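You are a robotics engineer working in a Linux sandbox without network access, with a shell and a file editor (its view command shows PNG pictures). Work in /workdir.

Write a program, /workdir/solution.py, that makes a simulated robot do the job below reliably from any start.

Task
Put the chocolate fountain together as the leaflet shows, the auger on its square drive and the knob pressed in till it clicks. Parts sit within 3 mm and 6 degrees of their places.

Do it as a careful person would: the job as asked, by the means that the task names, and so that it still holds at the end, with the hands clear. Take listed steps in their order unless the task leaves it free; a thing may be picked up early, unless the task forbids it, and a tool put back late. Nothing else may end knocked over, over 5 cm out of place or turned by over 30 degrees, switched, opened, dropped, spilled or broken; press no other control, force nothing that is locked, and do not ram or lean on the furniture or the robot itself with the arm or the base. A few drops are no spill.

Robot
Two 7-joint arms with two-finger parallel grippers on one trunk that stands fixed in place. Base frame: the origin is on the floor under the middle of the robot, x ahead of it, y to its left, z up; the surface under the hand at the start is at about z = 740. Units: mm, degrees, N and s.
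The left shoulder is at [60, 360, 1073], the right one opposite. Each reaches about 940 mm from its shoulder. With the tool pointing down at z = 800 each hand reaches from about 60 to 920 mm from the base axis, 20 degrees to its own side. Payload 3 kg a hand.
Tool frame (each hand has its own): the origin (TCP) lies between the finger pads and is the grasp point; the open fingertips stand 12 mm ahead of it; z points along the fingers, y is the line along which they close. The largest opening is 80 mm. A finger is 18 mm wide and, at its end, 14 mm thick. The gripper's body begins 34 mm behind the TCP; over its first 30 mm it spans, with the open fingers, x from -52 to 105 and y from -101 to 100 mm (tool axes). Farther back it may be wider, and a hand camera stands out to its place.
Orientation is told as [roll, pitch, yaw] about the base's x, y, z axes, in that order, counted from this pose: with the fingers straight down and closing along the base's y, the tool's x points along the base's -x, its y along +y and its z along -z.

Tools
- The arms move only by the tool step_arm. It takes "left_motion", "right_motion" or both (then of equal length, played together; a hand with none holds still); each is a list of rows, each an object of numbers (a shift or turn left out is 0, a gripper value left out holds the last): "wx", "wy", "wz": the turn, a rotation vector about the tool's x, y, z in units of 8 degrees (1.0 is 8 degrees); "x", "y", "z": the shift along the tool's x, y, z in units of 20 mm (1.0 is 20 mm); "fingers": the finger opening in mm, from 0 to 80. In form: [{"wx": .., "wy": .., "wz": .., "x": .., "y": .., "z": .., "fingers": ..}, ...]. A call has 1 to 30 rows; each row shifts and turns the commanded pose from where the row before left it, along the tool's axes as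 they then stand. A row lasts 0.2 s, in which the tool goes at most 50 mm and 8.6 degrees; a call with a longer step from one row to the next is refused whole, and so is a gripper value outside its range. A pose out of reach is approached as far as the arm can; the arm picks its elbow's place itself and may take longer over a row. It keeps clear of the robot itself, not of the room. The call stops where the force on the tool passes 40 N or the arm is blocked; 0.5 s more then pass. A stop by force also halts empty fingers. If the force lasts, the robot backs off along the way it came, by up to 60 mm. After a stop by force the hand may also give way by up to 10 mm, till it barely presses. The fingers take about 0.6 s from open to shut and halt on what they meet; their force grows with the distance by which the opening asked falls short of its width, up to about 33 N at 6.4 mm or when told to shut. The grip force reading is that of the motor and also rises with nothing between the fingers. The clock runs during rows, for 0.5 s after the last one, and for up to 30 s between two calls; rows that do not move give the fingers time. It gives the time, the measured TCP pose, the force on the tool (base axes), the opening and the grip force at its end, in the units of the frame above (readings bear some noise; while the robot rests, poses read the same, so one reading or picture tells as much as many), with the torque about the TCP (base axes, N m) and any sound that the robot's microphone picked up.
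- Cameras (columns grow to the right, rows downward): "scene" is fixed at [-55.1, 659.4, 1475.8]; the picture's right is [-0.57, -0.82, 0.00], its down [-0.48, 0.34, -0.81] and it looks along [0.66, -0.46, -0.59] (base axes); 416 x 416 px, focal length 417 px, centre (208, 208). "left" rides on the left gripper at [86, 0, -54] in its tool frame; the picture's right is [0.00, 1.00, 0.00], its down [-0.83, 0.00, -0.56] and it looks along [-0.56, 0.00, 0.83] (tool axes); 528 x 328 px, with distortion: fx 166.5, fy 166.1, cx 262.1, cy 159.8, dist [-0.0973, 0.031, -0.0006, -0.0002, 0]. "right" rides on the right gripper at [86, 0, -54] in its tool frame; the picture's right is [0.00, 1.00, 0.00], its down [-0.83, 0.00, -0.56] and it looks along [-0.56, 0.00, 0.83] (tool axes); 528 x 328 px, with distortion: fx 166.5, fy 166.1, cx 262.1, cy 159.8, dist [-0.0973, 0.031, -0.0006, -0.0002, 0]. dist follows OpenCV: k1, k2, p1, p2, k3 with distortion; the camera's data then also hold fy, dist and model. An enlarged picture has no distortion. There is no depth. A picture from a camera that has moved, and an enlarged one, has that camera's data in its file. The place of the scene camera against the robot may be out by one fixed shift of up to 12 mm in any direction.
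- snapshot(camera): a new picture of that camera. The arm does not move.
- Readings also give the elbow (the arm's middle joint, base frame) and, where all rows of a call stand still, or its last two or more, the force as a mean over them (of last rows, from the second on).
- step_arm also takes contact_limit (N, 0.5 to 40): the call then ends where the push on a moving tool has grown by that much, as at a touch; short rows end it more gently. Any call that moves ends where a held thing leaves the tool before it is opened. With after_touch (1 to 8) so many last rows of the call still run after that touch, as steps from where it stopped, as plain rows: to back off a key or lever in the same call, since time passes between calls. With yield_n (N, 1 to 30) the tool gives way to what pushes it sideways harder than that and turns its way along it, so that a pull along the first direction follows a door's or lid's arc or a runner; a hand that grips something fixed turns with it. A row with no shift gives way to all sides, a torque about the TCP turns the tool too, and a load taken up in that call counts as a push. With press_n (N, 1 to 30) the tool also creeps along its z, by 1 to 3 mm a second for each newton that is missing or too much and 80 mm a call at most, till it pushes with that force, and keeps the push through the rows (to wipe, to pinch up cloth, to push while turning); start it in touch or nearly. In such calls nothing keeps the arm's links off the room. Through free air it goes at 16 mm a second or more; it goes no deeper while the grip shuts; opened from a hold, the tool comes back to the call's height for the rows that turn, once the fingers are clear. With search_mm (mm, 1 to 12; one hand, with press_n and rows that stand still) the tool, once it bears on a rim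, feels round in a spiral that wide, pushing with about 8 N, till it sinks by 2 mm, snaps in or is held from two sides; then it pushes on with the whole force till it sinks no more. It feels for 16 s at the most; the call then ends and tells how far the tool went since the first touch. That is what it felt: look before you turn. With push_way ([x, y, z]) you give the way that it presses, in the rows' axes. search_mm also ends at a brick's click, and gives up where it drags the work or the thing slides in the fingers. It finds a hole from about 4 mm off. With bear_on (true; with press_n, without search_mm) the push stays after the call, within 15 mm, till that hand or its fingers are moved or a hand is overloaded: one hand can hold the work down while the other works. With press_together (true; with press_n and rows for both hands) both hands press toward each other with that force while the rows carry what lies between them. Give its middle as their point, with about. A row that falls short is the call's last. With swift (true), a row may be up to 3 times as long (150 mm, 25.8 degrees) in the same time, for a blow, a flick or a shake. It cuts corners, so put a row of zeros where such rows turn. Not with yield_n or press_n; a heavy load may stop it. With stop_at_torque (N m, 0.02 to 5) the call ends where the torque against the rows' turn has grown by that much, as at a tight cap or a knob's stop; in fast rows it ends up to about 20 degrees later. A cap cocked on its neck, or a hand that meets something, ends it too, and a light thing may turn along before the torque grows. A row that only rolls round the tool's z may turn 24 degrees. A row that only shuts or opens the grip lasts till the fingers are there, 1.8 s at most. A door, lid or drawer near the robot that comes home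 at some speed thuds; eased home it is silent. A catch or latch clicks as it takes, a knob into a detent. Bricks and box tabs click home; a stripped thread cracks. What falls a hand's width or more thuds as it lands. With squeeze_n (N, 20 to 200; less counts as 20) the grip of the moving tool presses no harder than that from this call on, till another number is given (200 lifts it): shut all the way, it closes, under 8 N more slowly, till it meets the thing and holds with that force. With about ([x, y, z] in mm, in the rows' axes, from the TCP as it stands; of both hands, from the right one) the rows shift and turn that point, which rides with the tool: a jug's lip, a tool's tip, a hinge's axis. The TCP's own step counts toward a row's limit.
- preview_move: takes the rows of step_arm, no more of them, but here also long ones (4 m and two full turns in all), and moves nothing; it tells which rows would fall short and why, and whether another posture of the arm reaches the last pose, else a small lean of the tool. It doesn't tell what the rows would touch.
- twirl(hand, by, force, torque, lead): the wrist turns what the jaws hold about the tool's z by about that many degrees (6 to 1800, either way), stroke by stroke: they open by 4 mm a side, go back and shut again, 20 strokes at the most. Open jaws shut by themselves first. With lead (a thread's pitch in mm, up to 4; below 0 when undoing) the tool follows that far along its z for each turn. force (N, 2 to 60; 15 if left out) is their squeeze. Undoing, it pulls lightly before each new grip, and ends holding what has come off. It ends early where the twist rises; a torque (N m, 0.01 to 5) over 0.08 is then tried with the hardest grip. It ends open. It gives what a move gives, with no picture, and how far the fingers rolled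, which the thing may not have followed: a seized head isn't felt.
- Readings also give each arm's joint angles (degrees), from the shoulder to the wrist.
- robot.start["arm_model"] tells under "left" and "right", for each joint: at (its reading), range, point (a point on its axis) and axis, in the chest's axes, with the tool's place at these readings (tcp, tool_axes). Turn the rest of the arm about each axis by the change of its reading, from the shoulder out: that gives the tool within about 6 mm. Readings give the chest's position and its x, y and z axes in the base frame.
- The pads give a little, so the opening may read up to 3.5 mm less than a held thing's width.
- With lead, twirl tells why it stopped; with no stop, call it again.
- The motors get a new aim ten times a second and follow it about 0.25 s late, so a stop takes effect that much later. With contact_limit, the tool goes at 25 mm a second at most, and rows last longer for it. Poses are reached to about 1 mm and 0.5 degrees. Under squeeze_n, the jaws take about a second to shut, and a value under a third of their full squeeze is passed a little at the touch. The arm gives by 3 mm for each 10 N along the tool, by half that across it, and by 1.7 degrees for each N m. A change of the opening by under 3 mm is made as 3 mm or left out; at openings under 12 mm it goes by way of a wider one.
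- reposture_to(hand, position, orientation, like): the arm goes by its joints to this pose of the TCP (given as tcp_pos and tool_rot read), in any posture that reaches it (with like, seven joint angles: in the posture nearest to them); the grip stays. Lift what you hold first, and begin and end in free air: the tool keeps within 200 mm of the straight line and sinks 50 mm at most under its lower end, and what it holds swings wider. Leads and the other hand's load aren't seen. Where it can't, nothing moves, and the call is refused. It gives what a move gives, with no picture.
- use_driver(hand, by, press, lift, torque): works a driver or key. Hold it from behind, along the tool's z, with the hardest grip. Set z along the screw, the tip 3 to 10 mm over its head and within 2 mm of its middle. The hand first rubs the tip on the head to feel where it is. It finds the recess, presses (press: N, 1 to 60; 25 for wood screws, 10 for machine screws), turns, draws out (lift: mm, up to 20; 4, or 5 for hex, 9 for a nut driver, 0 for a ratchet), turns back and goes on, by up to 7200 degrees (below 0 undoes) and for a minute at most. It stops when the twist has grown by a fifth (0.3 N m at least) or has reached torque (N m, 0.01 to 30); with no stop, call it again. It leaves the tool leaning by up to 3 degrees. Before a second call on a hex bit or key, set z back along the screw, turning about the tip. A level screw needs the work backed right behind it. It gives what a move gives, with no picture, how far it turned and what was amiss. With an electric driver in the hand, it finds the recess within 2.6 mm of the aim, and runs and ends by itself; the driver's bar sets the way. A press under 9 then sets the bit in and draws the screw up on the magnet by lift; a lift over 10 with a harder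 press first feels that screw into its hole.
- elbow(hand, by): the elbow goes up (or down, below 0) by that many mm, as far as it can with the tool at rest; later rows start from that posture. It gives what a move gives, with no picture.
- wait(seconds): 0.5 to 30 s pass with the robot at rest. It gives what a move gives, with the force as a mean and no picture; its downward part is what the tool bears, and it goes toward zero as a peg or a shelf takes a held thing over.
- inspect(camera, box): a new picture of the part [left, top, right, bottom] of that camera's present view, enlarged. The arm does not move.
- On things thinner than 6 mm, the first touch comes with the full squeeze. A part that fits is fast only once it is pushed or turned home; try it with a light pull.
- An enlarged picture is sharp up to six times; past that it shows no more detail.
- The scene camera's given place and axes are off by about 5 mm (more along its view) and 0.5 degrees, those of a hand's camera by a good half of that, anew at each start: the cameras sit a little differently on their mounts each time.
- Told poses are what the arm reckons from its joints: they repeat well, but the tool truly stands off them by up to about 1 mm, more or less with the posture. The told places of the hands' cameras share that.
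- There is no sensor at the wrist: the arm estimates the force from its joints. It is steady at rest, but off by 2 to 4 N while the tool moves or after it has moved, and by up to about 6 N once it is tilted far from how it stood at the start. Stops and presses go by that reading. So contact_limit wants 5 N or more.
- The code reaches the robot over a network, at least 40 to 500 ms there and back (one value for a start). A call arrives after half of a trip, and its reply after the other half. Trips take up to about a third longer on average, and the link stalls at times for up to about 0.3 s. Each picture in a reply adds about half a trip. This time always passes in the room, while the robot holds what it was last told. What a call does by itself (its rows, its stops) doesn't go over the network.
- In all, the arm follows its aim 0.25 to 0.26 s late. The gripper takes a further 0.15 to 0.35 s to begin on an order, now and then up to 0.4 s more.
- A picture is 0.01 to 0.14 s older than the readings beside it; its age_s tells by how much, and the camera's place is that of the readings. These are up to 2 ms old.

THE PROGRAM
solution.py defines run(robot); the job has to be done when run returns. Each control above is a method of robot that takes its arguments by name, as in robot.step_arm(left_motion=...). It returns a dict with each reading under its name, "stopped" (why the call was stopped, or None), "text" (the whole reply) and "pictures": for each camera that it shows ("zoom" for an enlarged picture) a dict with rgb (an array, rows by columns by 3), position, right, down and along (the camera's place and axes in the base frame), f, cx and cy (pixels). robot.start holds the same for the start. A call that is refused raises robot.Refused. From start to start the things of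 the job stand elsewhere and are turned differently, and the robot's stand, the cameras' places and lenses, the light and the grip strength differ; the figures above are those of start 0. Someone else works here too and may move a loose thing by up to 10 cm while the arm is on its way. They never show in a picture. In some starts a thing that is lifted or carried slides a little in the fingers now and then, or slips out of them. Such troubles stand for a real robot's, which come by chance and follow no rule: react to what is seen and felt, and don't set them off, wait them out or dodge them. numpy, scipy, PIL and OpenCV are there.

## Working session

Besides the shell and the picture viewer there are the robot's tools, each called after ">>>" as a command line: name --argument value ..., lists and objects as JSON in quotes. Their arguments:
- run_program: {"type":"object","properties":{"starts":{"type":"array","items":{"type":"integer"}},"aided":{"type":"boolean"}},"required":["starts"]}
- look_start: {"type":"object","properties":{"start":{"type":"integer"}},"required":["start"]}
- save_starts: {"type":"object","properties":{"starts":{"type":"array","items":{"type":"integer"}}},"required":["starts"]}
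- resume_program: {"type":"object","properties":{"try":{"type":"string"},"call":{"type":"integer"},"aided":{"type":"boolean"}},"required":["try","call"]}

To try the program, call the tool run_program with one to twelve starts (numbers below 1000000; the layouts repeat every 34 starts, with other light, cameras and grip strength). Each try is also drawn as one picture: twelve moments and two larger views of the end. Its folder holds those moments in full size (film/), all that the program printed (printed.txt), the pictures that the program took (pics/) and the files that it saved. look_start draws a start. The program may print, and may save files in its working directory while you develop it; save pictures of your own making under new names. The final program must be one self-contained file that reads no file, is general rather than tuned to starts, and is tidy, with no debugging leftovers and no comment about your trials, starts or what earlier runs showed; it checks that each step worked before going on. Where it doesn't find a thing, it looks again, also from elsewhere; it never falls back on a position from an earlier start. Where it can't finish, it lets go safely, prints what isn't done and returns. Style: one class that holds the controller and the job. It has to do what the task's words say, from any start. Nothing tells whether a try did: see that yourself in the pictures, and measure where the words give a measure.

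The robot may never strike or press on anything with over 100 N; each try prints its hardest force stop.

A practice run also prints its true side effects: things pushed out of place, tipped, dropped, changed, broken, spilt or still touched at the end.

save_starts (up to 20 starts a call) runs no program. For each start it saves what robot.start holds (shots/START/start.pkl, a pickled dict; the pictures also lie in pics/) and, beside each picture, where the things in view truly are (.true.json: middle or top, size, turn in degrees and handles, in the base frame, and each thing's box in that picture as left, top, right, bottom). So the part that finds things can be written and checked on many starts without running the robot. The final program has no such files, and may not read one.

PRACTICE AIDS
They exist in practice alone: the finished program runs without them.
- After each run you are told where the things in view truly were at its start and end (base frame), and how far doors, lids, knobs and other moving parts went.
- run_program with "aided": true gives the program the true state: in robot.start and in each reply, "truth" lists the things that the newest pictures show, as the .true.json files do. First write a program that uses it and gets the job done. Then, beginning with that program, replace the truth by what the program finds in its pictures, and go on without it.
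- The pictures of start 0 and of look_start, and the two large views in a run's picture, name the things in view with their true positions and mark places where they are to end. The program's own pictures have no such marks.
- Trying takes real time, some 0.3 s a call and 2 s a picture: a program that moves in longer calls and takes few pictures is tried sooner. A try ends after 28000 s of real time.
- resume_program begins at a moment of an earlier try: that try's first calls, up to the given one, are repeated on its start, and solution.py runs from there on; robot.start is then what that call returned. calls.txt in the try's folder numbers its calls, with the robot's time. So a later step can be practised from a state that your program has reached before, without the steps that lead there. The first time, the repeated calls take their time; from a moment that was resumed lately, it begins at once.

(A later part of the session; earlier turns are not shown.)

```bash
cd /workdir && cat src/e_look.py src/f_plan.py
```

```text
    # ---- finding things ----

    def lens_at(self, hand, pose):
        """What the hand's camera would be at this pose."""
        tool = tool_frame(pose)
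        return dict(self.lens[hand], frame=tool @ self.mount[hand] @ self.trim[hand], hand=hand, tool=tool,
                    opening=self.opening(hand))

    def measure(self, hand, name, frames, reach, freedom, **search):
        """Fit a thing near any of the frames in a new enlarged picture; gives its frame, or None."""
        lens = self.lens_at(hand, self.pose(hand))
        points = np.vstack([self.edges(name, frame, lens)[0] for frame in frames[::1 + len(frames) // 5]])
        view = self.close_view(hand, points, reach + 3) if len(points) > 15 else None
        if view is None:
            return None
        frame, quality = self.seek(name, view, frames, reach, freedom, **search)
        if quality < SHAPES[name].get("enough", 0.5):
            return None
        self.proof[name] = view
        return frame

    def locate(self, hand, name, guess, reach):
        """Fit a thing that rests near the frame guess, and keep its place; gives whether it is there."""
        if lies(guess):
            point, rolls = middle_of(name, guess), range(0, 360, 45) if "flight" in SHAPES[name] else [0]
            frames = [spun(resting(name, point, yaw_of(guess) + turn, True), roll)
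                      for turn in LYING[name]["turns"] for roll in rolls]
        else:
            frames = [spun(guess, turn) for turn in SHAPES[name].get("turns", [0])]
        frame = self.measure(hand, name, frames, reach, self.freedom(hand, name, guess))
        if frame is None or not self.genuine(hand, name, frame):
            return False
        self.keep(name, frame)
        return True

    def freedom(self, hand, name, frame):
        """How far a resting thing may be off along and about its own axes."""
        depth = 5 if hand not in self.calibrated else 0.2 if name == "knob" else 1.2
        if lies(frame):
            return [depth, 4, 4, 10, 0.01, 20 if name == "auger" else 0.01]
        return [4, 4, depth, 0.01, 0.01, 10 if SHAPES[name].get("square") else 0.01]

    def genuine(self, hand, name, frame):
        """Whether a fit is the thing itself: the knob must be dark, a tier of no other size."""
        view = self.proof[name]
        if name == "knob":
            return self.darkness(name, frame, view) > (0.65 if self.astray(name) else 0.35)
        if name in TIERS and self.astray(name):
            freedom = self.freedom(hand, name, frame)
            return name == max(TIERS, key=lambda tier: self.seek(tier, view, [frame], 12, freedom)[1])
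        return True

    def relocate(self, hand, name, reach):
        """Measure a part again, and what it stands on; what isn't there counts as lost."""
        for thing in self.pile(name):
            if not self.locate(hand, thing, self.place[thing], reach):
                self.lost.add(thing)
                raise RuntimeError(f"the {thing} isn't where it was")

    def pile(self, name):
        """A loose part, after the stand that it is on, if any."""
        on_stand = name == "auger" and name in self.place and name not in self.stack and not lies(self.place[name])
        return ["auger stand", name] if on_stand else [name]

    def keep(self, name, frame):
        """Note where a thing rests, and what stands on it or under it."""
        self.lost -= set(self.stack) if name in self.stack else {name}
        if name in self.stack:
            self.restack(frame[:3, 3] - self.level(name) * UP)
        elif name == "knob" or name in LYING and lies(frame):
            flat = resting(name, middle_of(name, frame), heading(-frame[:3, 2]), True)
            self.place[name] = spun(flat, heading((np.linalg.inv(flat) @ frame)[:3, 0]))
        elif name == "auger":
            stand = shifted(self.place["auger stand"], STAND * UP)
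            self.place[name] = spun(stand, 90 * round((yaw_of(frame) - yaw_of(stand)) / 90))
        else:
            self.place[name] = resting(name, frame[:3, 3], heading(frame[:3, 0]))
            if name == "auger stand" and (name in self.pile("auger") or not self.calibrated):
                self.keep("auger", self.place.get("auger", frame))

    def astray(self, name):
        """Whether the thing, or what it stands on, has to be found again."""
        return bool(self.lost & set(self.stack if name in self.stack else self.pile(name)))

    def restack(self, foot):
        """Note the fountain, as far as it is built, as standing on this point."""
        for name in self.stack:
            self.place[name] = frame_at(foot + self.level(name) * UP, self.turned.get(name, 0))

    def level(self, name):
        return STEPS[name]["seat"] if name in STEPS and name in self.stack else 0

    def vacant(self, name, point):
        """Whether the thing could stand at the point without being inside another."""
        for other, frame in self.place.items():
            if other == "leaflet":
                if self.distance(other, frame, point[None])[0] < 0:
                    return False
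            elif other != name and not self.astray(other) and (np.linalg.norm((middle_of(other, frame) - point)[:2])
                                                               < 0.7 * (radius_of(name) + radius_of(other))):
                return False
        return True

    def guesses(self, name, view):
        """Where a wide picture suggests the thing, standing or lying, each with the reach of a search."""
        if name == "auger":
            yield shifted(self.place["auger stand"], STAND * UP), 5
        for lying in (False, True) if name == "knob" or name in LYING and self.calibrated else (False,):
            frames = [frame for frame in self.sweep(name, view, lying)
                      if abs(frame[1, 3] - view["frame"][1, 3]) < 290 and self.vacant(name, middle_of(name, frame))]
            for frame in frames[:4 if lying else 2]:
                yield frame, 35 if lying and "length" in LYING[name] else 16

    def spot(self, hand, names):
        """Look for the things in a wide picture, and confirm each in an enlarged one."""
        view = self.wide_view(hand)
        if not self.calibrated:
            self.spot_leaflet(view)
        for name in names:
            any(self.locate(hand, name, *guess) for guess in self.guesses(name, view))

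    def spot_leaflet(self, view):
        """Keep the best match so far of the leaflet's foot and sides, within the arms' reach."""
        tiles = [frame_at([x, view["frame"][1, 3] + y, TABLE]) for x in range(740, 1000, 105)
                 for y in range(-210, 211, 105)]
        frame, quality = self.seek("leaflet", view, tiles, 55, [9, 9, 5, 0.01, 0.01, 3])
        if quality > self.leaflet_match:
            self.place["leaflet"] = resting("leaflet", frame[:3, 3], heading(frame[:3, 0]))
            self.leaflet_match = quality

    def survey(self, names, needed):
        """Look from one station after another till the needed things among the names are found."""
        stations = [(640, 140, 1050, 12), (640, 400, 1050, 12), (730, 270, 1090, 0), (520, 270, 1050, 12),
                    (730, 40, 1090, 0), (700, 500, 1090, 0), (480, 20, 1050, 20)]
        for number, (x, y, z, pitch) in enumerate(stations):
            for hand in sorted(set(SIDE) - set(self.held), key=lambda h: -abs(self.pose(h)[1])):
                missing = [name for name in names if name in self.lost]
                if not set(missing) & set(needed) and (self.calibrated or number > (1 if self.leaflet_match > 0.75 else 3)):
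                    return
                goal = np.array([x, y * SIDE[hand], z, 0, pitch, 0], float)
                if self.route(hand, goal) is None:
                    self.park(OTHER[hand])
                if self.route(hand, goal) is not None:
                    self.travel(hand, goal)
                    self.spot(hand, missing)
        missing = [name for name in needed if name in self.lost]
        if missing:
            raise RuntimeError("can't find the " + ", ".join(missing))

    def vantage(self, hand, point, back, yaw):
        """A roomy pose that has the point about back mm ahead of the fingers, turned near yaw."""
        poses, costs = [], []
        for turn, pitch, more in itertools.product(range(-180, 180, 15), (0, -15, 15, -30, 30), (0, 35, 80)):
            tool = frame_at(point, yaw + turn, pitch) @ DOWN @ frame_at(-(back + more) * UP)
            poses.append(self.pose_for(hand, tool))
            costs.append(abs(poses[-1][5] - yaw) + 1.5 * abs(pitch) + 0.8 * more)
        gaps = self.room(hand, poses, self.opening(hand), self.load(hand))
        if gaps.max() < 10:
            raise RuntimeError(f"the {hand} arm has no room to look")
        return poses[int(np.argmin(costs + 8 * np.maximum(25 - gaps, 0) + 1000 * (gaps < 10)))]

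    def calibrate(self, hand):
        """Find how the camera sits on the hand, from views of the base's ring from several sides."""
        self.park(OTHER[hand])
        sights, spread = [], np.array([4, 4, 6, 0.35, 0.35, 0.35])

        def misses(x):
            trim = frame_at(x[:3], *x[3:6])
            seen = np.array([carry(told @ trim, point) for told, point in sights])
            return np.r_[((seen - [*x[6:], TABLE + 58]) / [0.3, 0.3, 0.4]).ravel(), x[:6] / spread]

        for back, turn in ((190, 70), (55, 70), (55, -10), (190, -60), (55, -100), (90, -170)):
            ring = carry(self.place["base"], 58 * UP)
            self.travel(hand, self.vantage(hand, ring, back, self.azimuth(hand, ring) + turn * SIDE[hand]))
            lens = self.lens_at(hand, self.pose(hand))["frame"]
            depths = [0] if sights else [-8, -4, 0, 4, 8]
            frames = [shifted(self.place["base"], depth * unit(ring - lens[:3, 3])) for depth in depths]
            frame = self.measure(hand, "base", frames, 12, [6, 6, 6, 0.01, 0.01, 0.01])
            if frame is None:
                continue
            view = self.proof["base"]
            sights.append((view["told"], local(view["frame"], carry(frame, 58 * UP))))
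            fit = least_squares(misses, np.r_[np.zeros(6), ring[:2]], loss="soft_l1", f_scale=2.0)
            self.trim[hand] = frame_at(fit.x[:3], *fit.x[3:6])
            self.restack(np.r_[fit.x[6:], TABLE])
        if len(sights) < 4 or np.abs(fit.fun).max() > 8:
            raise RuntimeError(f"the {hand} camera's views of the base disagree")
        self.calibrated.add(hand)
        for name, view in list(self.proof.items()):
            if view["hand"] == hand and name not in self.stack and name in self.place:
                view["frame"] = view["told"] @ self.trim[hand]
                guess = self.place[name]
                frame, quality = self.seek(name, view, [guess], 10, self.freedom(hand, name, guess))
                if quality > SHAPES[name].get("enough", 0.5):
                    self.keep(name, frame)

    # ---- planning a grip ----

    def grips(self, name, pitch, final):
        """Tool frames that take the thing at this pitch, each with the thing's width and a cost.

        Only a final grip has to serve for putting the thing on.
        """
        frame, step = self.place[name], STEPS[name]
        depth = 6 * np.cos(np.radians(pitch)) + 9 * abs(np.sin(np.radians(pitch)))
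        if not lies(frame):
            point = carry(frame, (step["tip"] + depth) * UP)
            return [(frame_at(point, yaw) @ frame_at([short * np.sign(pitch), 0, 0], 0, pitch) @ GRIP, step["width"], short)
                    for yaw in range(-180, 180, 15) for short in ([0] if final else [0, 7])]
        grips, shape, places = [], SHAPES[name], LYING[name]["shifts"][0]
        radius, height = np.array(shape.get("hull", shape["profile"])).T
        choices = [(LYING[name]["hold"], 0, 0)] if final else itertools.product(*LYING[name]["shifts"])
        for along, skew, roll in choices:
            sin, cos = np.sin(np.radians(skew)), abs(np.cos(np.radians(skew)))
            near = height > along - 17 if "length" in LYING[name] and name != "auger" else height >= 0
            sides = np.r_[(along - height) * sin - radius * cos, (along - height) * sin + radius * cos][np.r_[near, near]]
            width, centre = np.ptp(sides), carry(frame, along * UP)
            over = max(2 + depth + (width / 2 + 19) * abs(np.sin(np.radians(roll))), centre[2] - TABLE)
            level = frame_at([*centre[:2], TABLE + over], heading(frame[:3, 2]) + skew)
            tool = level @ frame_at([0, sides.min() + width / 2, 0], 0, pitch, roll) @ GRIP
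            cost = 0.3 * abs(wrap(skew, 90)) + 3 * abs(sin) + 0.4 * abs(roll) + 0.3 * abs(along - np.mean(places))
            grips.append((tool, round(width), 0 if final else cost))
        return grips

    def best_pick(self, hand, name, pitch, final=True):
        """The roomiest way for this hand to take the thing at this pitch, or None."""
        picks = []
        for (tool, width, cost), spare in itertools.product(self.grips(name, pitch, final), STEPS[name].get("spares", [18])):
            pose, opening = self.pose_for(hand, tool), min(width + spare, OPEN)
            gap = self.room(hand, pose, opening, skip=[name], floor=20)[0]
            if gap > 2:
                above = [moved(pose, height * UP) for height in (12, 25, 45, LOOK)]
                gap = min(gap, self.room(hand, above, opening, skip=[name], floor=20).min(), self.room(hand, above[-1])[0] + 1)
            if gap > 2:
                merit = min(gap, 22) + 0.3 * spare - 0.25 * abs(pitch) - cost - self.strain(hand, pose)
                picks.append(dict(name=name, hand=hand, pose=pose, width=width, narrowest=STEPS[name]["width"],
                                  merit=merit, opening=opening, grip=np.linalg.inv(tool) @ self.place[name]))
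        return max(picks, key=lambda pick: pick["merit"], default=None)

    def strain(self, hand, pose):
        """A cost for joints near their limits and a twisted wrist."""
        return 0.35 * max(30 - self.posture(hand, pose)[2][0], 0) + 0.03 * abs(pose[5] - self.azimuth(hand, pose))

    def best_put(self, hand, name, grip, width):
        """The best yaw in which to put the part on, with the height over its seat where it is let go."""
        step, best = STEPS[name], None
        heights = np.r_[0:12:2, 12:step["entry"] - step["seat"] + HOVER + 8:4.0]
        yaws = self.turned["base"] + np.arange(0, 360, 90) if name == "auger" else range(0, 360, 15)
        for yaw in yaws:
            pose = self.pose_for(hand, self.seat(name, yaw) @ np.linalg.inv(grip))
            gaps = self.room(hand, np.array([moved(pose, height * UP) for height in heights]), width + RELEASE)
            gaps = np.minimum.accumulate(gaps[::-1])[::-1]
            low = int(np.argmax(gaps > 1.5))
            if gaps[low] > 1.5 and heights[low] <= step.get("slides", 0):
                around = self.room(hand, moved(pose, heights[low] * UP), OPEN, skip=self.stack)[0]
                merit = min(around, 25) - self.strain(hand, moved(pose, heights[-1] * UP))
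                if best is None or merit > best["merit"]:
                    best = dict(yaw=yaw, slide=heights[low], merit=merit)
        return best

    def seat(self, name, yaw):
        return frame_at(self.place["base"][:3, 3] + STEPS[name]["seat"] * UP, yaw)

    def plan(self, name, puts=None):
        """The best grip that serves both to take the part and to put it on, or None."""
        plans, puts = [], {} if puts is None else puts
        pitches = RIGHTING if lies(self.place[name]) else STEPS[name].get("pitches", PITCHES)
        for hand, pitch in itertools.product(SIDE, pitches):
            pick = puts.get((hand, pitch), True) and self.best_pick(hand, name, pitch)
            if pick and (hand, pitch) not in puts:
                puts[hand, pitch] = self.best_put(hand, name, pick["grip"], pick["width"])
            if pick and puts[hand, pitch]:
                plans.append(dict(pick, merit=pick["merit"] + puts[hand, pitch]["merit"]))
        return max(plans, key=lambda plan: plan["merit"], default=None)

    def plan_shift(self, name):
        """The best grip by which to shift the part on the table, or None."""
        picks = [self.best_pick(hand, name, pitch, final=False) for hand in SIDE for pitch in PITCHES]
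        return max(filter(None, picks), key=lambda pick: pick["merit"], default=None)

    def free_spot(self, hand):
        """A pose that sets the load down where it can then be taken for the fountain."""
        name, grip = self.load(hand)
        lying = self.held[hand]["lay"]
        if name == "auger" and not lying:
            stand = shifted(self.place["auger stand"], STAND * UP)
            poses = [self.pose_for(hand, spun(stand, turn) @ np.linalg.inv(grip)) for turn in range(0, 360, 90)]
            return poses[int(np.argmax(self.room(hand, poses)))]
        spots = np.array([(x, y, TABLE + 10) for x in range(360, 760, 40) for y in range(-440, 441, 40)], float)
        clear = np.min([self.distance(other, frame, spots, "hull", radius_of(name))
                        for other, frame in self.place.items()], axis=0)
        worth = np.minimum(clear, 120) - np.linalg.norm(spots - self.pose(hand)[:3], axis=1) / 8
        best, puts = (-np.inf, None), {}
        for number in [k for k in np.argsort(-worth) if clear[k] > 35][:60]:
            plan = None
            for yaw in range(0, 360, 30):
                frame = spun(resting(name, spots[number], yaw, lying), self.held[hand]["roll"] * lying)
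                pose = self.pose_for(hand, frame @ np.linalg.inv(grip))
                if self.room(hand, [pose, moved(pose, LOOK * UP)], floor=20).min() < 10:
                    continue
                if lying or plan is None:
                    self.place[name] = frame
                    plan = self.plan(name, puts) or dict(merit=-100)
                    del self.place[name]
                best = max(best, (plan["merit"] - self.strain(hand, pose), pose), key=lambda choice: choice[0])
            if best[0] > 30:
                break
        if best[1] is None:
            raise RuntimeError(f"no place to set the {name} down")
        return best[1]
```

```bash
cd /workdir && cat src/g_job.py src/h_top.py; cat build.sh dbg.py
```

```text
    # ---- taking a part ----

    def find_again(self, hand, name):
        """Look for a thing that is not where it was: first from here, then from the stations."""
        self.lost.add(name)
        if hand not in self.held:
            self.spot(hand, [name])
        if name in self.lost:
            self.retreat(hand)
            if hand in self.held:
                self.park(hand)
            self.survey([name], [name])

    def approach(self, name, planner):
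        """Bring a hand over the part and measure it from there; gives the plan, or None if there is none."""
        ground = GROUND.get(name, name)
        for _ in range(5):
            plan = planner(name)
            if plan is None:
                return None
            hand, before = plan["hand"], self.place[name]
            self.park(OTHER[hand])
            self.travel(hand, moved(plan["pose"], LOOK * UP))
            if not self.locate(hand, ground, middle_of(ground, self.place[ground]), 10):
                self.find_again(hand, ground)
                continue
            tool = self.place[name] @ np.linalg.inv(before) @ tool_frame(plan["pose"])
            pose = self.pose_for(hand, tool)
            if np.linalg.norm(pose[:3] - plan["pose"][:3]) < 5 and abs(pose[5] - plan["pose"][5]) < 12:
                return dict(plan, pose=pose)
        raise RuntimeError(f"can't get a steady view of the {name}")

    def pick(self, plan):
        name, hand, pose = plan["name"], plan["hand"], plan["pose"]
        self.fingers(hand, plan["opening"])
        self.settle(hand, moved(pose, 30 * UP), 1.0)
        touched = self.glide(hand, pose, 4.0, contact_limit=8)
        if self.pose(hand)[2] > pose[2] + 3:
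            self.rise(hand, 30)
            raise RuntimeError(f"the fingers met something on their way to the {name}")
        if not touched:
            self.settle(hand, np.r_[pose[:2], self.pose(hand)[2], pose[3:]], 1.0)
        if name == "auger":
            quarters = [self.place[name] @ frame_at([0, 0, 0], turn) for turn in (0, 90, 180, 270)]
            frame = self.measure(hand, name, quarters, 1.5, [1, 1, 0.2, 0.01, 0.01, 0.01])
            if frame is None:
                raise RuntimeError("can't make out the auger")
            self.place[name][:3, :3] = frame[:3, :3]
        self.fingers(hand, 0)
        if not plan["narrowest"] - 5 < self.opening(hand) < plan["width"] + 3:
            self.fingers(hand, plan["opening"])
            self.rise(hand, 30)
            raise RuntimeError(f"the fingers missed the {name}")
        grip = np.linalg.inv(self.tool(hand)) @ self.place.pop(name)
        grip = shifted(grip, [0, -middle_of(name, grip)[1], 0])
        self.held[hand] = dict(name=name, grip=grip, width=self.opening(hand))
        self.move(hand, moved(self.pose(hand), 40 * UP), 8.0)

    def regard(self, hand):
        """Measure how the part lies in the fingers."""
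        name, grip = self.load(hand)
        tool = self.tool(hand)
        frames = [tool @ frame_at([0, 0, 6], 0, swing) @ frame_at([0, 0, -6]) @ grip for swing in range(-12, 13, 3)]
        frame = self.measure(hand, name, frames, 6, [2, 0.3, 2, 0.7, 4, 0.01], axes=tool[:3, :3].T[::2], pivot=tool)
        if frame is None:
            raise RuntimeError(f"can't make out the {name} in the fingers")
        self.held[hand]["grip"] = np.linalg.inv(tool) @ frame

    def set_down(self, hand):
        """Lower the load onto a free spot of the table, or the auger onto its stand, and let go."""
        name, width = self.held[hand]["name"], self.held[hand]["width"]
        self.park(OTHER[hand])
        pose = self.free_spot(hand)
        self.travel(hand, moved(pose, 50 * UP))
        self.settle(hand, moved(pose, 26 * UP), 0.6 if name in GROUND else 2.0)
        self.glide(hand, moved(pose, -8 * UP), 3.0, contact_limit=6)
        self.let_go(hand)
        self.fingers(hand, width + RELEASE)
        self.rise(hand, LOOK)

    # ---- putting it on ----

    def peek(self, hand, name, hover):
        """Measure where the fountain stands by one of its parts, from where the load doesn't hide it."""
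        frame = self.place["base" if name == "drive" else name]
        shifts = [(0, 0, up) for up in (0, 25)] + [
            (reach * np.cos(turn), reach * np.sin(turn), up) for reach in (35, 70, 110, 160) for up in (0, 25)
            for turn in np.radians(hover[5] + np.arange(0, 360, 45))]
        poses = np.array([moved(hover, shift) for shift in shifts])
        gaps = self.room(hand, poses, self.opening(hand), self.load(hand))
        seen = np.array([len(self.edges(name, frame, self.lens_at(hand, pose))[0]) if gap > 12 else 0
                         for pose, gap in zip(poses, gaps)])
        merit = seen / max(seen.max(), 1) - np.linalg.norm(shifts, axis=1) / 400 - (seen == 0)
        self.travel(hand, poses[int(np.argmax(merit))])
        if not self.locate(hand, "basin" if name == "drive" else name, frame[:3, 3], 7):
            self.find_again(hand, "basin" if "basin" in self.stack else "base")
            raise RuntimeError("the fountain wasn't where it had been")
        if name == "drive":
            self.find_drive(hand)

    def seated_pose(self, hand, near):
        """The pose that holds the load upright on its seat, turned as little as can be from the pose near."""
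        name, grip = self.load(hand)
        yaw = heading((tool_frame(near) @ grip)[:3, 0])
        if name == "auger":
            yaw += wrap(self.turned["base"] - yaw, 90)
        return self.pose_for(hand, self.seat(name, yaw) @ np.linalg.inv(grip))

    def height(self, hand):
        """How far the load's foot is over its seat."""
        name, grip = self.load(hand)
        return (self.tool(hand) @ grip - self.seat(name, 0))[2, 3]

    def put(self, hand):
        name, width = self.held[hand]["name"], self.held[hand]["width"]
        step = STEPS[name]
        rise = step["entry"] - step["seat"]
        self.park(OTHER[hand])
        self.regard(hand)
        grip = self.held[hand]["grip"]
        put = self.best_put(hand, name, grip, width)
        if put is None:
            raise RuntimeError(f"the {name} can't be put on as it is held")
        goal = self.pose_for(hand, self.seat(name, put["yaw"]) @ np.linalg.inv(grip))
        self.peek(hand, step["onto"], moved(goal, (rise + HOVER) * UP))
        self.travel(hand, moved(self.seated_pose(hand, goal), (rise + HOVER) * UP))
        self.regard(hand)
        goal = self.seated_pose(hand, goal)
        self.settle(hand, moved(goal, (rise + 6) * UP), 0.5, self.held[hand]["grip"][:3, 3])
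        self.clicked = False
        self.lower(hand, put["slide"])
        self.turned[name] = heading((self.tool(hand) @ self.held.pop(hand)["grip"])[:3, 0])
        self.stack.append(name)
        self.restack(self.place["base"][:3, 3])
        self.fingers(hand, width + RELEASE + 2)
        self.rise(hand, 45)
        self.fingers(hand, OPEN)

    def lower(self, hand, slide):
        """Lower the load till it bears on its seat, or is slide mm over it; if it catches, feel for the way in."""
        name = self.held[hand]["name"]
        for feel in (False, True):
            if feel:
                way = [float(v) for v in -self.tool(hand)[2, :3]]
                self.command(hand, [{}, {}], press_n=8, search_mm=4, push_way=way)
            short = self.height(hand)
            if short > slide + 3:
                touched = self.glide(hand, moved(self.pose(hand), ((slide or -7) - short) * UP), 3.0, contact_limit=7)
                short = self.height(hand)
                if not (touched or slide):
                    break
            if short < slide + 3:
                return
        self.rise(hand, STEPS[name]["entry"] - STEPS[name]["seat"] + HOVER - short)
        raise RuntimeError(f"the {name} stopped {short:.0f} mm from its seat")

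    def check(self, hand, name):
        """Make sure, from several sides if need be, that the part sits home; else it counts as lost."""
        top = carry(self.place[name], max(z for _, z in SHAPES[name]["profile"]) * UP)
        for turn in (None, -50, 50, -110):
            if turn:
                self.travel(hand, self.vantage(hand, top, 70, self.azimuth(hand, top) + turn * SIDE[hand]))
                self.locate(hand, "basin", top, 7)
            frame = self.measure(hand, name, [self.place[name]], 4, [2, 2, 2, 2, 2, 0.01])
            if frame is not None and np.linalg.norm((frame - self.place[name])[:3, 3]) < 3.5 and lean(frame) < 4:
                return
        self.stack.remove(name)
        self.lost.add(name)
        raise RuntimeError(f"the {name} isn't seen to sit home")

    def find_drive(self, hand):
        """Measure how the square drive is turned."""
        frames = [frame_at(self.place["base"][:3, 3], yaw) for yaw in SHAPES["drive"]["turns"]]
        frame = self.measure(hand, "drive", frames, 2, [1, 1, 0.3, 0.01, 0.01, 5])
        if frame is None:
            raise RuntimeError("can't make out the drive")
        self.turned["base"] = heading(frame[:3, 0])
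        self.keep("base", frame)

    def press_knob(self, hand):
        """Press on the knob with shut fingers, harder step by step, till it clicks."""
        top = carry(self.place["knob"], 39 * UP)
        self.travel(hand, self.vantage(hand, top, 55, self.pose(hand)[5]))
        frame = self.measure(hand, "knob", [self.place["knob"]], 4, [2, 2, 2, 2, 2, 0.01])
        if frame is None or lean(frame) > 8:
            raise RuntimeError("the knob doesn't stand in the crown")
        top = carry(frame, 39 * UP)
        self.fingers(hand, 0)
        pose = self.pose(hand)
        touch = frame_at(top, pose[5], pose[4]) @ DOWN @ frame_at([8 * np.sign(pose[4].round(-1)), 0, -12])
        touch = self.pose_for(hand, touch)
        self.settle(hand, moved(touch, 8 * UP), 0.7)
        idle = self.reading[hand + "_ft_force"][2]
        self.glide(hand, moved(touch, -4 * UP), 1.5, contact_limit=5)
        while not self.clicked and self.reading[hand + "_ft_force"][2] - idle < 33 and self.pose(hand)[2] > touch[2] - 6:
            if self.glide(hand, moved(self.pose(hand), -1.5 * UP)):
                break
        self.rise(hand, 50)
        self.fingers(hand, OPEN)
        if not self.clicked:
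            raise RuntimeError("the knob didn't click")

    # ---- the job ----

    def prepare(self):
        """Find everything, and calibrate both cameras on the base."""
        self.survey(SOUGHT, [name for name in SOUGHT if name != "tub"])
        for hand in sorted(set(SIDE) - self.calibrated, reverse=True):
            try:
                self.calibrate(hand)
            except RuntimeError:
                self.find_again(hand, "base")
                raise
        self.find_drive(min(SIDE, key=lambda h: np.linalg.norm(self.pose(h)[:3] - self.place["base"][:3, 3])))

    def active(self):
        """The hand that holds something, or else the one that is at work."""
        return max(SIDE, key=lambda hand: (hand in self.held, np.abs(self.pose(hand) - PARK[hand]).max()))

    def fetch(self, name):
        """Take a part by a grip that serves to put it on, by way of a better place if need be."""
        if self.astray(name):
            hand = self.active()
            self.fingers(hand, OPEN)
            self.rise(hand, 45)
            self.lost.discard(name)
            self.find_again(hand, GROUND.get(name, name))
        plan = self.approach(name, self.plan)
        if plan is None:
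            plan = self.approach(name, self.plan_shift)
            if plan is None:
                raise RuntimeError(f"no room to take the {name}")
            self.pick(plan)
            self.set_down(plan["hand"])
            plan = self.approach(name, self.plan)
            if plan is None:
                raise RuntimeError(f"no grip brings the {name} onto the fountain")
        self.pick(plan)

    def fit(self, name):
        """One step of the leaflet, taken up from wherever an earlier attempt left it."""
        if self.held:
            held = self.held[self.active()]
            held["failures"] = held.get("failures", 0) + 1
            if held["failures"] > 1:
                self.set_down(self.active())
        if name not in self.stack:
            if not self.held:
                self.fetch(name)
            self.put(self.active())
        if name == "knob" and not self.clicked:
            self.press_knob(self.active())
        self.check(self.active(), name)

    def attempt(self, step, *arguments, times=7):
        """Run a step till it works; gives whether it did."""
        for _ in range(times):
            try:
                step(*arguments)
                return True
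            except (RuntimeError, self.robot.Refused) as trouble:
                print(f"Trouble: {trouble}")
        return False

    def withdraw(self, hand):
        """Set down what the hand still holds, and take it out of the way."""
        if hand in self.held:
            self.set_down(hand)
        if self.route(hand, PARK[hand]) is None:
            self.retreat(hand)
        self.park(hand)

    def build(self):
        left = list(STEPS)
        if self.attempt(self.prepare, times=3):
            while left and self.attempt(self.fit, left[0]):
                left.pop(0)
        for hand in (self.active(), OTHER[self.active()]):
            self.attempt(self.withdraw, hand, times=3)
        print("Not done: " + ", ".join(left) + " not in place." if left else "The fountain is put together.")
#!/bin/bash
# usage: build.sh [mainfile]  (dev build with logging)
cd /workdir; cat src/*.py dbg.py ${1:-m_all.py} > solution.py; python3 -c "import ast;ast.parse(open('solution.py').read())"


import pickle as _pk, time as _tm, json as _js, traceback as _tb
np.set_printoptions(suppress=True, linewidth=200, precision=1)
_TAKEN = set(); _LOG = []; _TRUTH = {}; _LINES = []
_NM = {'fountain base':'base','fountain basin':'basin','fountain column':'column','large fountain tier':'large tier','middle fountain tier':'middle tier','small fountain tier':'small tier','fountain crown':'crown','crown knob':'knob','chocolate drops tub':'tub'}
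def _say(*a):
    _LINES.append(' '.join(str(x) for x in a))
    with open('log.txt', 'a') as f: f.write(_LINES[-1] + '\n')
class _Spy:
    def __init__(s, r): s.r = r; s.start = r.start; s.Refused = r.Refused; s.n = 0; s.see(r.start); s.clock = 0
    def see(s, rep):
        for t in rep.get('truth') or []:
            n = _NM.get(t['name'], t['name']); o = _TRUTH.get(n); _TRUTH[n] = t
            if o and n not in _TAKEN and np.linalg.norm(np.subtract(o['centre'], t['centre'])) > 3:
                _say('MOVED', n, o['centre'], '->', t['centre'], 'last seen at call', o.get('n'), 'now', s.n); print('MOVED', n, 'call', s.n)
            t['n'] = s.n
    def __getattr__(s, k):
        def call(**kw):
            s.n += 1
            rep = getattr(s.r, k)(**kw); s.see(rep); s.clock = rep.get('clock', s.clock)
            if k == 'step_arm':
                h = 'left' if 'left_motion' in kw else 'right'
                o = {a: b for a, b in kw.items() if 'motion' not in a}
                with open('replies.txt','a') as f: f.write(f'#{s.n} ' + str([x for x in rep if 'left' not in x and 'right' not in x]) + ' '.join(l for l in rep['text'].split('\n') if not l.startswith(('left_','right_','chest'))) [:600] + '\n')
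                snd = [l for l in rep['text'].split('\n') if any(w in l.lower() for w in ('sound', 'click', 'thud', 'hear', 'felt', 'search', 'sank'))]
                _say(f"   #{s.n} t{s.clock:.0f} {h[0]} n{len(kw[h+'_motion'])}", np.array(rep[h+'_tcp_pos']), np.array(rep[h+'_tool_rot']), 'F', np.array(rep[h+'_ft_force']), 'w', rep[h+'_grip_width'], o or '', ('STOP ' + rep['stopped'][:18] + rep['stopped'][30:75]) if rep['stopped'] else '', *snd)
            return rep
        return call
def _wrap(name):
    f = getattr(Fountain, name)
    def g(self, *a, **k):
        _say('>>', name, *[x for x in a if isinstance(x, str)])
        try: return f(self, *a, **k)
        except RuntimeError as e:
            if not getattr(e, 'said', 0): _say('!!', name, e); e.said = 1
            raise
    setattr(Fountain, name, g)
for _n in ('survey', 'calibrate', 'pick', 'put', 'set_down', 'press_knob', 'recover', 'check', 'park', 'find_again', 'fit'):
    if hasattr(Fountain, _n): _wrap(_n)
_seek = Fountain.seek
def _seek2(self, name, v, frames, reach, freedom, **k):
    t = _tm.process_time()
    F, q = _seek(self, name, v, frames, reach, freedom, **k)
    tr = _TRUTH.get(name); ex = ''
    m = middle_of(name, F) if name in SHAPES else F[:3, 3]
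    if tr: ex = f"truth d{m - np.array(tr['centre'])} yaw {tr.get('yaw')} tilt {tr.get('tilt')}"
    _say(f"  #{self.robot.n} seek {name} {v['hand'][0]} q{q:.2f}", F[:3, 3], f"lean {lean(F):.1f} yaw {heading(-F[:3,2]) if lean(F)>45 else heading(F[:3,0]):.1f} d", F[:3, 3] - frames[len(frames)//2][:3, 3], ex, f"{_tm.process_time()-t:.1f}s")
    _LOG.append(dict(n=self.robot.n, name=name, view={a: b for a, b in v.items() if a not in ('rgb', 'tone', 'slope')}, frames=frames, reach=reach, freedom=freedom, k=k, F=F, q=q, place=dict(self.place), held={a: dict(b) for a, b in self.held.items()}, truth=tr))
    return F, q
Fountain.seek = _seek2
_lower = Fountain.lower
def _lower2(self, hand, slide):
    _lower(self, hand, slide); _say('LOW', self.held[hand]['name'], 'slide %.0f height %.1f' % (slide, self.height(hand)))
Fountain.lower = _lower2
_pick = Fountain.pick
def _pick2(self, p):
    _say('PLAN', p['name'], p['hand'], p['pose'], 'merit %.0f gap %.0f' % (p['merit'], p['gap']), p['width'])
    _TAKEN.add(p['name']); return _pick(self, p)
Fountain.pick = _pick2
def _dump(c):
    _pk.dump(dict(log=_LOG, state={k: v for k, v in c.__dict__.items() if k in ('trim', 'place', 'stack', 'calibrated', 'turned', 'held', 'lost')}, truth=_TRUTH), open('log.pkl', 'wb'))
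def run(robot):
    c = Fountain(_Spy(robot))
    try: _main(c)
    except Exception:
        _say(_tb.format_exc()); print(_tb.format_exc()[-130:])
    finally: _dump(c)
    print('clock', round(c.robot.clock), 'calls', c.robot.n, 'cpu', round(_tm.process_time()), 'stack', len(c.stack), 'click', c.clicked)
```

```bash
cd /workdir && cat ed.py mock.py m_all.py sm.sh lg.sh; cat t_all.py | head -60
```

```text
def sub(p,a,b,n=1):
    p='/workdir/src/'+p+'.py' if '.' not in p else p
    s=open(p).read(); assert s.count(a)>=1,(p,a); open(p,'w').write(s.replace(a,b) if n==0 else s.replace(a,b,n))
def between(p,a,b,new):
    p='/workdir/src/'+p+'.py' if '.' not in p else p
    s=open(p).read(); i=s.index(a); j=s.index(b,i) if b else len(s); open(p,'w').write(s[:i]+new+s[j:])
# logic-only mock of robot + world (perfect vision), for offline flow tests
from t_plan import *
import traceback
class Refused(Exception): pass
class Mock:
    Refused=Refused
    def __init__(s,i,seed=None,verbose=False):
        s.w=setup(i); s.w.lost=set(); s.W=s.w.place; s.rng=np.random.default_rng(seed); s.verbose=verbose
        if 'knob stand' not in s.W: s.W['knob stand']=resting('knob stand',middle_of('knob',s.W['knob'])+[-10,110,0],0)
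        for n,p in (('column',[800,-330]),('middle tier',[860,-200]),('small tier',[640,-460]),('crown',[640,480]),('large tier',[470,-250])):
            if n not in s.W: s.W[n]=resting(n,p,0)
        s.start=s.w.robot.start; s.r=dict(s.start); s.held={}; s.n=0; s.worst=(99,''); s.click=False; s.rows=0
        s.move_at=s.rng.choice(list(STEPS)+['base']) if seed is not None else None
        s.slip=s.rng.choice(list(STEPS)) if seed is not None else None
        s.events=[]
    def tool(s,h): return tool_frame(np.r_[s.r[h+'_tcp_pos'],s.r[h+'_tool_rot']])
    def on_axis(s,F): return np.linalg.norm((F-s.W['base'])[:2,3])<6
    def support(s,n,F):
        if s.on_axis(F): return TABLE+STEPS[n]['seat']
        if n=='auger': return TABLE+22
        return TABLE+11 if n=='knob' else TABLE
    def release(s,h):
        n,g=s.held.pop(h); F=s.tool(h)@g
        if s.on_axis(F): s.W[n]=frame_at([*s.W['base'][:2,3],s.support(n,F)],heading(F[:3,0])); s.w.stack.append(n)
        elif n=='auger': s.W[n]=shifted(s.W['auger stand'],22*UP)
        else: s.W[n]=resting(n,middle_of(n,F),heading(-F[:3,2]) if n=='knob' else 0)
    def disturb(s,h):
        n=s.move_at; n=GROUND.get(n,n)
        if n is None or n not in s.W or n in s.w.stack[1:] or not s.c.calibrated>=set(SIDE): return
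        if np.linalg.norm(s.tool(h)[:3,3]-s.W[n][:3,3])<230:
            for _ in range(200):
                d=np.r_[s.rng.uniform(-70,70,2),0]; P=Fountain.skin(n,shifted(s.W[n],d)); mine=s.w.stack if n=='base' else [n,'auger'] if n=='auger stand' and 'auger' not in s.w.stack else [n]
                if np.linalg.norm(d)>40 and all(s.w.distance(o,f,P,'hull').min()>15 for o,f in s.W.items() if o not in mine):
                    for o in mine:
                        if o in s.W: s.W[o]=shifted(s.W[o],d)
                    s.events.append(f'moved {n}'); break
            s.move_at=None
    def step_arm(s,contact_limit=None,**k):
        h='left' if 'left_motion' in k else 'right'; rows=k[h+'_motion']; s.n+=1; s.rows+=len(rows); assert 0<len(rows)<=30
        stopped=None; text=''; s.r=dict(s.r); poses=[]
        for row in rows:
            d=np.array([row.get(a,0) for a in 'xyz'])*20; w=np.array([row.get('w'+a,0) for a in 'xyz'])*8
            assert np.linalg.norm(d)<=50 and np.linalg.norm(w)<=8.6,(d,w)
            D=np.eye(4); D[:3,3]=d; D[:3,:3]=Rotation.from_rotvec(w,degrees=True).as_matrix(); T=s.tool(h)@D
            if h in s.held:
                n,g=s.held[h]; F=T@g; z=middle_of(n,F)[2] if n=='knob' and not s.on_axis(F) else F[2,3]; low=s.support(n,F)-z
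                if low>0.01 and contact_limit: T=shifted(T,low*UP); stopped='touch'
                if n==s.slip and -low>30 and not s.on_axis(F): s.slip=None; s.release(h); s.events.append('slip '+n); s.r[h+'_grip_width']=3; stopped='the held thing left the tool'
            elif 'knob' in s.w.stack and s.r[h+'_grip_width']<5 and s.on_axis(T@frame_at([0,0,12])) is not None and T[2,3]<1008 and not s.click: s.click=True; text='heard: snap'
            s.r[h+'_tcp_pos']=T[:3,3]; s.r[h+'_tool_rot']=Rotation.from_matrix((T@DOWN)[:3,:3]).as_euler('xyz',degrees=True)
            p=np.r_[T[:3,3],s.r[h+'_tool_rot']]; p[5]=s.c.yaw[h]+wrap(p[5]-s.c.yaw[h]); poses.append(p)
            if 'fingers' in row:
                f=row['fingers']; assert 0<=f<=80
                if h in s.held and f>s.r[h+'_grip_width']: s.release(h)
                elif f==0:
                    for n in STEPS:
                        if n in s.W and n not in s.w.stack:
                            q=local(T,Fountain.skin(n,s.W[n])); q=q[(abs(q[:,0])<12)&(abs(q[:,2]-3)<12)&(abs(q[:,1])<s.r[h+'_grip_width']/2)]
                            if len(q)>1: s.held[h]=(n,np.linalg.inv(T)@s.W.pop(n)); f=STEPS[n]['width']-1; break
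                s.r[h+'_grip_width']=f
            if stopped: break
        if not contact_limit and len(rows)>4:
            o=OTHER[h]; g=s.w.room(h,poses,s.r[h+'_grip_width'],s.held.get(h),floor=10,far=s.c.pose(o)); 
            if g.min()<s.worst[0] and np.ptp(np.array(poses)[:,:2],axis=0).max()>20: s.worst=(round(float(g.min()),1),s.n)
        s.disturb(h)
        s.r.update(stopped=stopped,text=text)
        if s.verbose: print(s.n,h[0],len(rows),poses[-1].round(),round(s.r[h+'_grip_width']),stopped or '')
        return s.r
class Sim(Fountain):
    def true(s,name):
        m=s.robot
        if name=='drive': return m.W['base']
        for h,(n,g) in m.held.items():
            if n==name: return m.tool(h)@g
        return m.W.get(name)
    def wide_view(s,hand): return s.lens_at(hand,s.pose(hand))
    def spot_leaflet(s,view): s.place['leaflet']=s.robot.W['leaflet']; s.leaflet_match=1
    def sweep(s,name,view):
        F=s.true(name)
        return [(1,np.r_[middle_of(name,F)[:2],TABLE])] if F is not None and abs(F[2,3]-TABLE-s.level(name))<15 else []
    def darkness(s,*a): return 1
    def close_view(s,hand,points,margin): return dict(s.wide_view(hand),told=s.wide_view(hand)['frame'])
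    def seek(s,name,view,frames,reach,freedom,**k):
        F=s.true(name)
        if F is None or min(np.linalg.norm(middle_of(name,F)-middle_of(name,f)) for f in frames)>1.5*reach+3: return frames[0],0
        old=s.place,s.lost; s.place,s.lost=dict(s.robot.W),set(); n=len(s.edges(name,F,view)[0]); s.place,s.lost=old
        if name not in('auger','knob','drive','auger stand','knob stand'):
            F=F@frame_at([0,0,0],heading((np.linalg.inv(F)@frames[0])[:3,0]))
        return F,min(1,n/40)
def go(a,verbose=False):
    import io,contextlib
    i,seed=a; m=Mock(i,seed,verbose); c=Sim(m); m.c=c; t=time.time(); o=io.StringIO()
    with contextlib.redirect_stdout(sys.stdout if verbose else o):
        try: c.build()
        except Exception: print(traceback.format_exc()[-400:])
    out=[l.replace('Trouble: ','') for l in o.getvalue().splitlines() if 'put together' not in l]
    return f"{i}/{seed} {'OK ' if len(m.w.stack)==9 and m.click else 'FAIL'} calls {m.n} rows {m.rows} gap {m.worst} {time.time()-t:.0f}s {m.events or ''} {'; '.join(dict.fromkeys(out))[:420]}"
if __name__=='__main__':
    from multiprocessing import Pool
    if sys.argv[1]=='v': print(go((int(sys.argv[2]),int(sys.argv[3]) if len(sys.argv)>3 else None),True))
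    else:
        for r in Pool(2).imap(go,eval(sys.argv[1])): print(r,flush=True)
def _main(c):
    c.build()
#!/bin/bash
# sm.sh NNN : short summary of each try of a run
for d in /workdir/runs/$1_start*; do echo "== $(basename $d) $(tail -1 $d/printed.txt)"; grep -E '^(!!|MOVED|PLAN)|search_mm|heard|Error' $d/log.txt | sed -E 's/^PLAN ([a-z]{3})[a-z ]*(left|right) \[ *([-0-9.]+) +([-0-9.]+) +[-0-9.]+ +([-0-9.]+) +([-0-9.]+) +([-0-9.]+) *\] merit ([-0-9]+) gap ([-0-9]+).*/\1:\2 p\6 g\9;/; s/left/L/; s/right/R/' | cut -c1-150 | awk '/;$/{printf "%s ",$0; next}{print ""; print $0}' | grep -v '^$'; done
#!/bin/bash
# lg.sh run [from-pattern] : log from pattern on
awk -v p="${2:-PLAN}" '$0~p{f=1} f' /workdir/runs/$1/log.txt | grep -vE '^(  File|    [a-z~ ^]|Traceback|>> park)' | cut -c1-200
# refit all logged calibrated views, with changed freedoms; summary by name/kind
from t_refit import *
from multiprocessing import Pool
import sys
def job(a):
    d,zf=a; c=ctl(0); out=[]
    for _,e in entries(d,[n for n in SHAPES if 'stand' not in n and n not in('drive','tub')]):
        n=e['name']; t=e['truth']
        if e['freedom'][2]>=5 or t.get('n',e['n'])<e['n']-1: continue
        if min(np.linalg.norm(middle_of(n,f)-t['centre']) for f in e['frames'])>min(14,1.3*e['reach']+4): continue
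        fr=list(e['freedom']); frames=e['frames']
        if fr[2]<.5 and n!='auger': fr[2]=zf
        if n=='knob' and len(frames)==24: frames=[resting(n,middle_of(n,frames[0]),y) for y in SHAPES[n]['turns']]
        v=restore(c,e); F,q=c.seek(n,v,frames,e['reach'],fr,**e['k']); err=middle_of(n,F)-t['centre']
        kind='H' if any(h['name']==n for h in e['held'].values()) else 'C' if F[2,3]>780 else 'T'
        out.append((n,kind,q,np.hypot(*err[:2]),err[2],abs(lean(F)-t.get('tilt',0)),f"{d[5:8]}_{d.split('start')[1]}#{e['n']}"))
    return out
if __name__=='__main__':
    D=sorted(sum([glob.glob('runs/'+p+'*') for p in sys.argv[1].split(',')],[]))
    for zf in map(float,sys.argv[2:]):
        R=sum(Pool(2).map(job,[(d,zf) for d in D]),[]); print('zf',zf)
        for n in SHAPES:
            s=''
            for k in 'THC':
                A=np.array([r[2:6] for r in R if r[:2]==(n,k)])
                if len(A): s+=f" | {k}{len(A)} q{A[:,0].mean():.2f}/{A[:,0].min():.2f} xy{A[:,1].mean():.2f}/{A[:,1].max():.1f} z{A[:,2].mean():.1f}/{abs(A[:,2]).max():.1f} l{A[:,3].max():.1f}"
            bad=[f"{r[6]}{r[1]} q{r[2]:.2f} e{r[3]:.1f}" for r in R if r[0]==n and (r[3]>2.3 or r[2]<SHAPES[n].get('enough',.55)+.04)]
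            if s: print(n[:6],s,*bad[:6])
```

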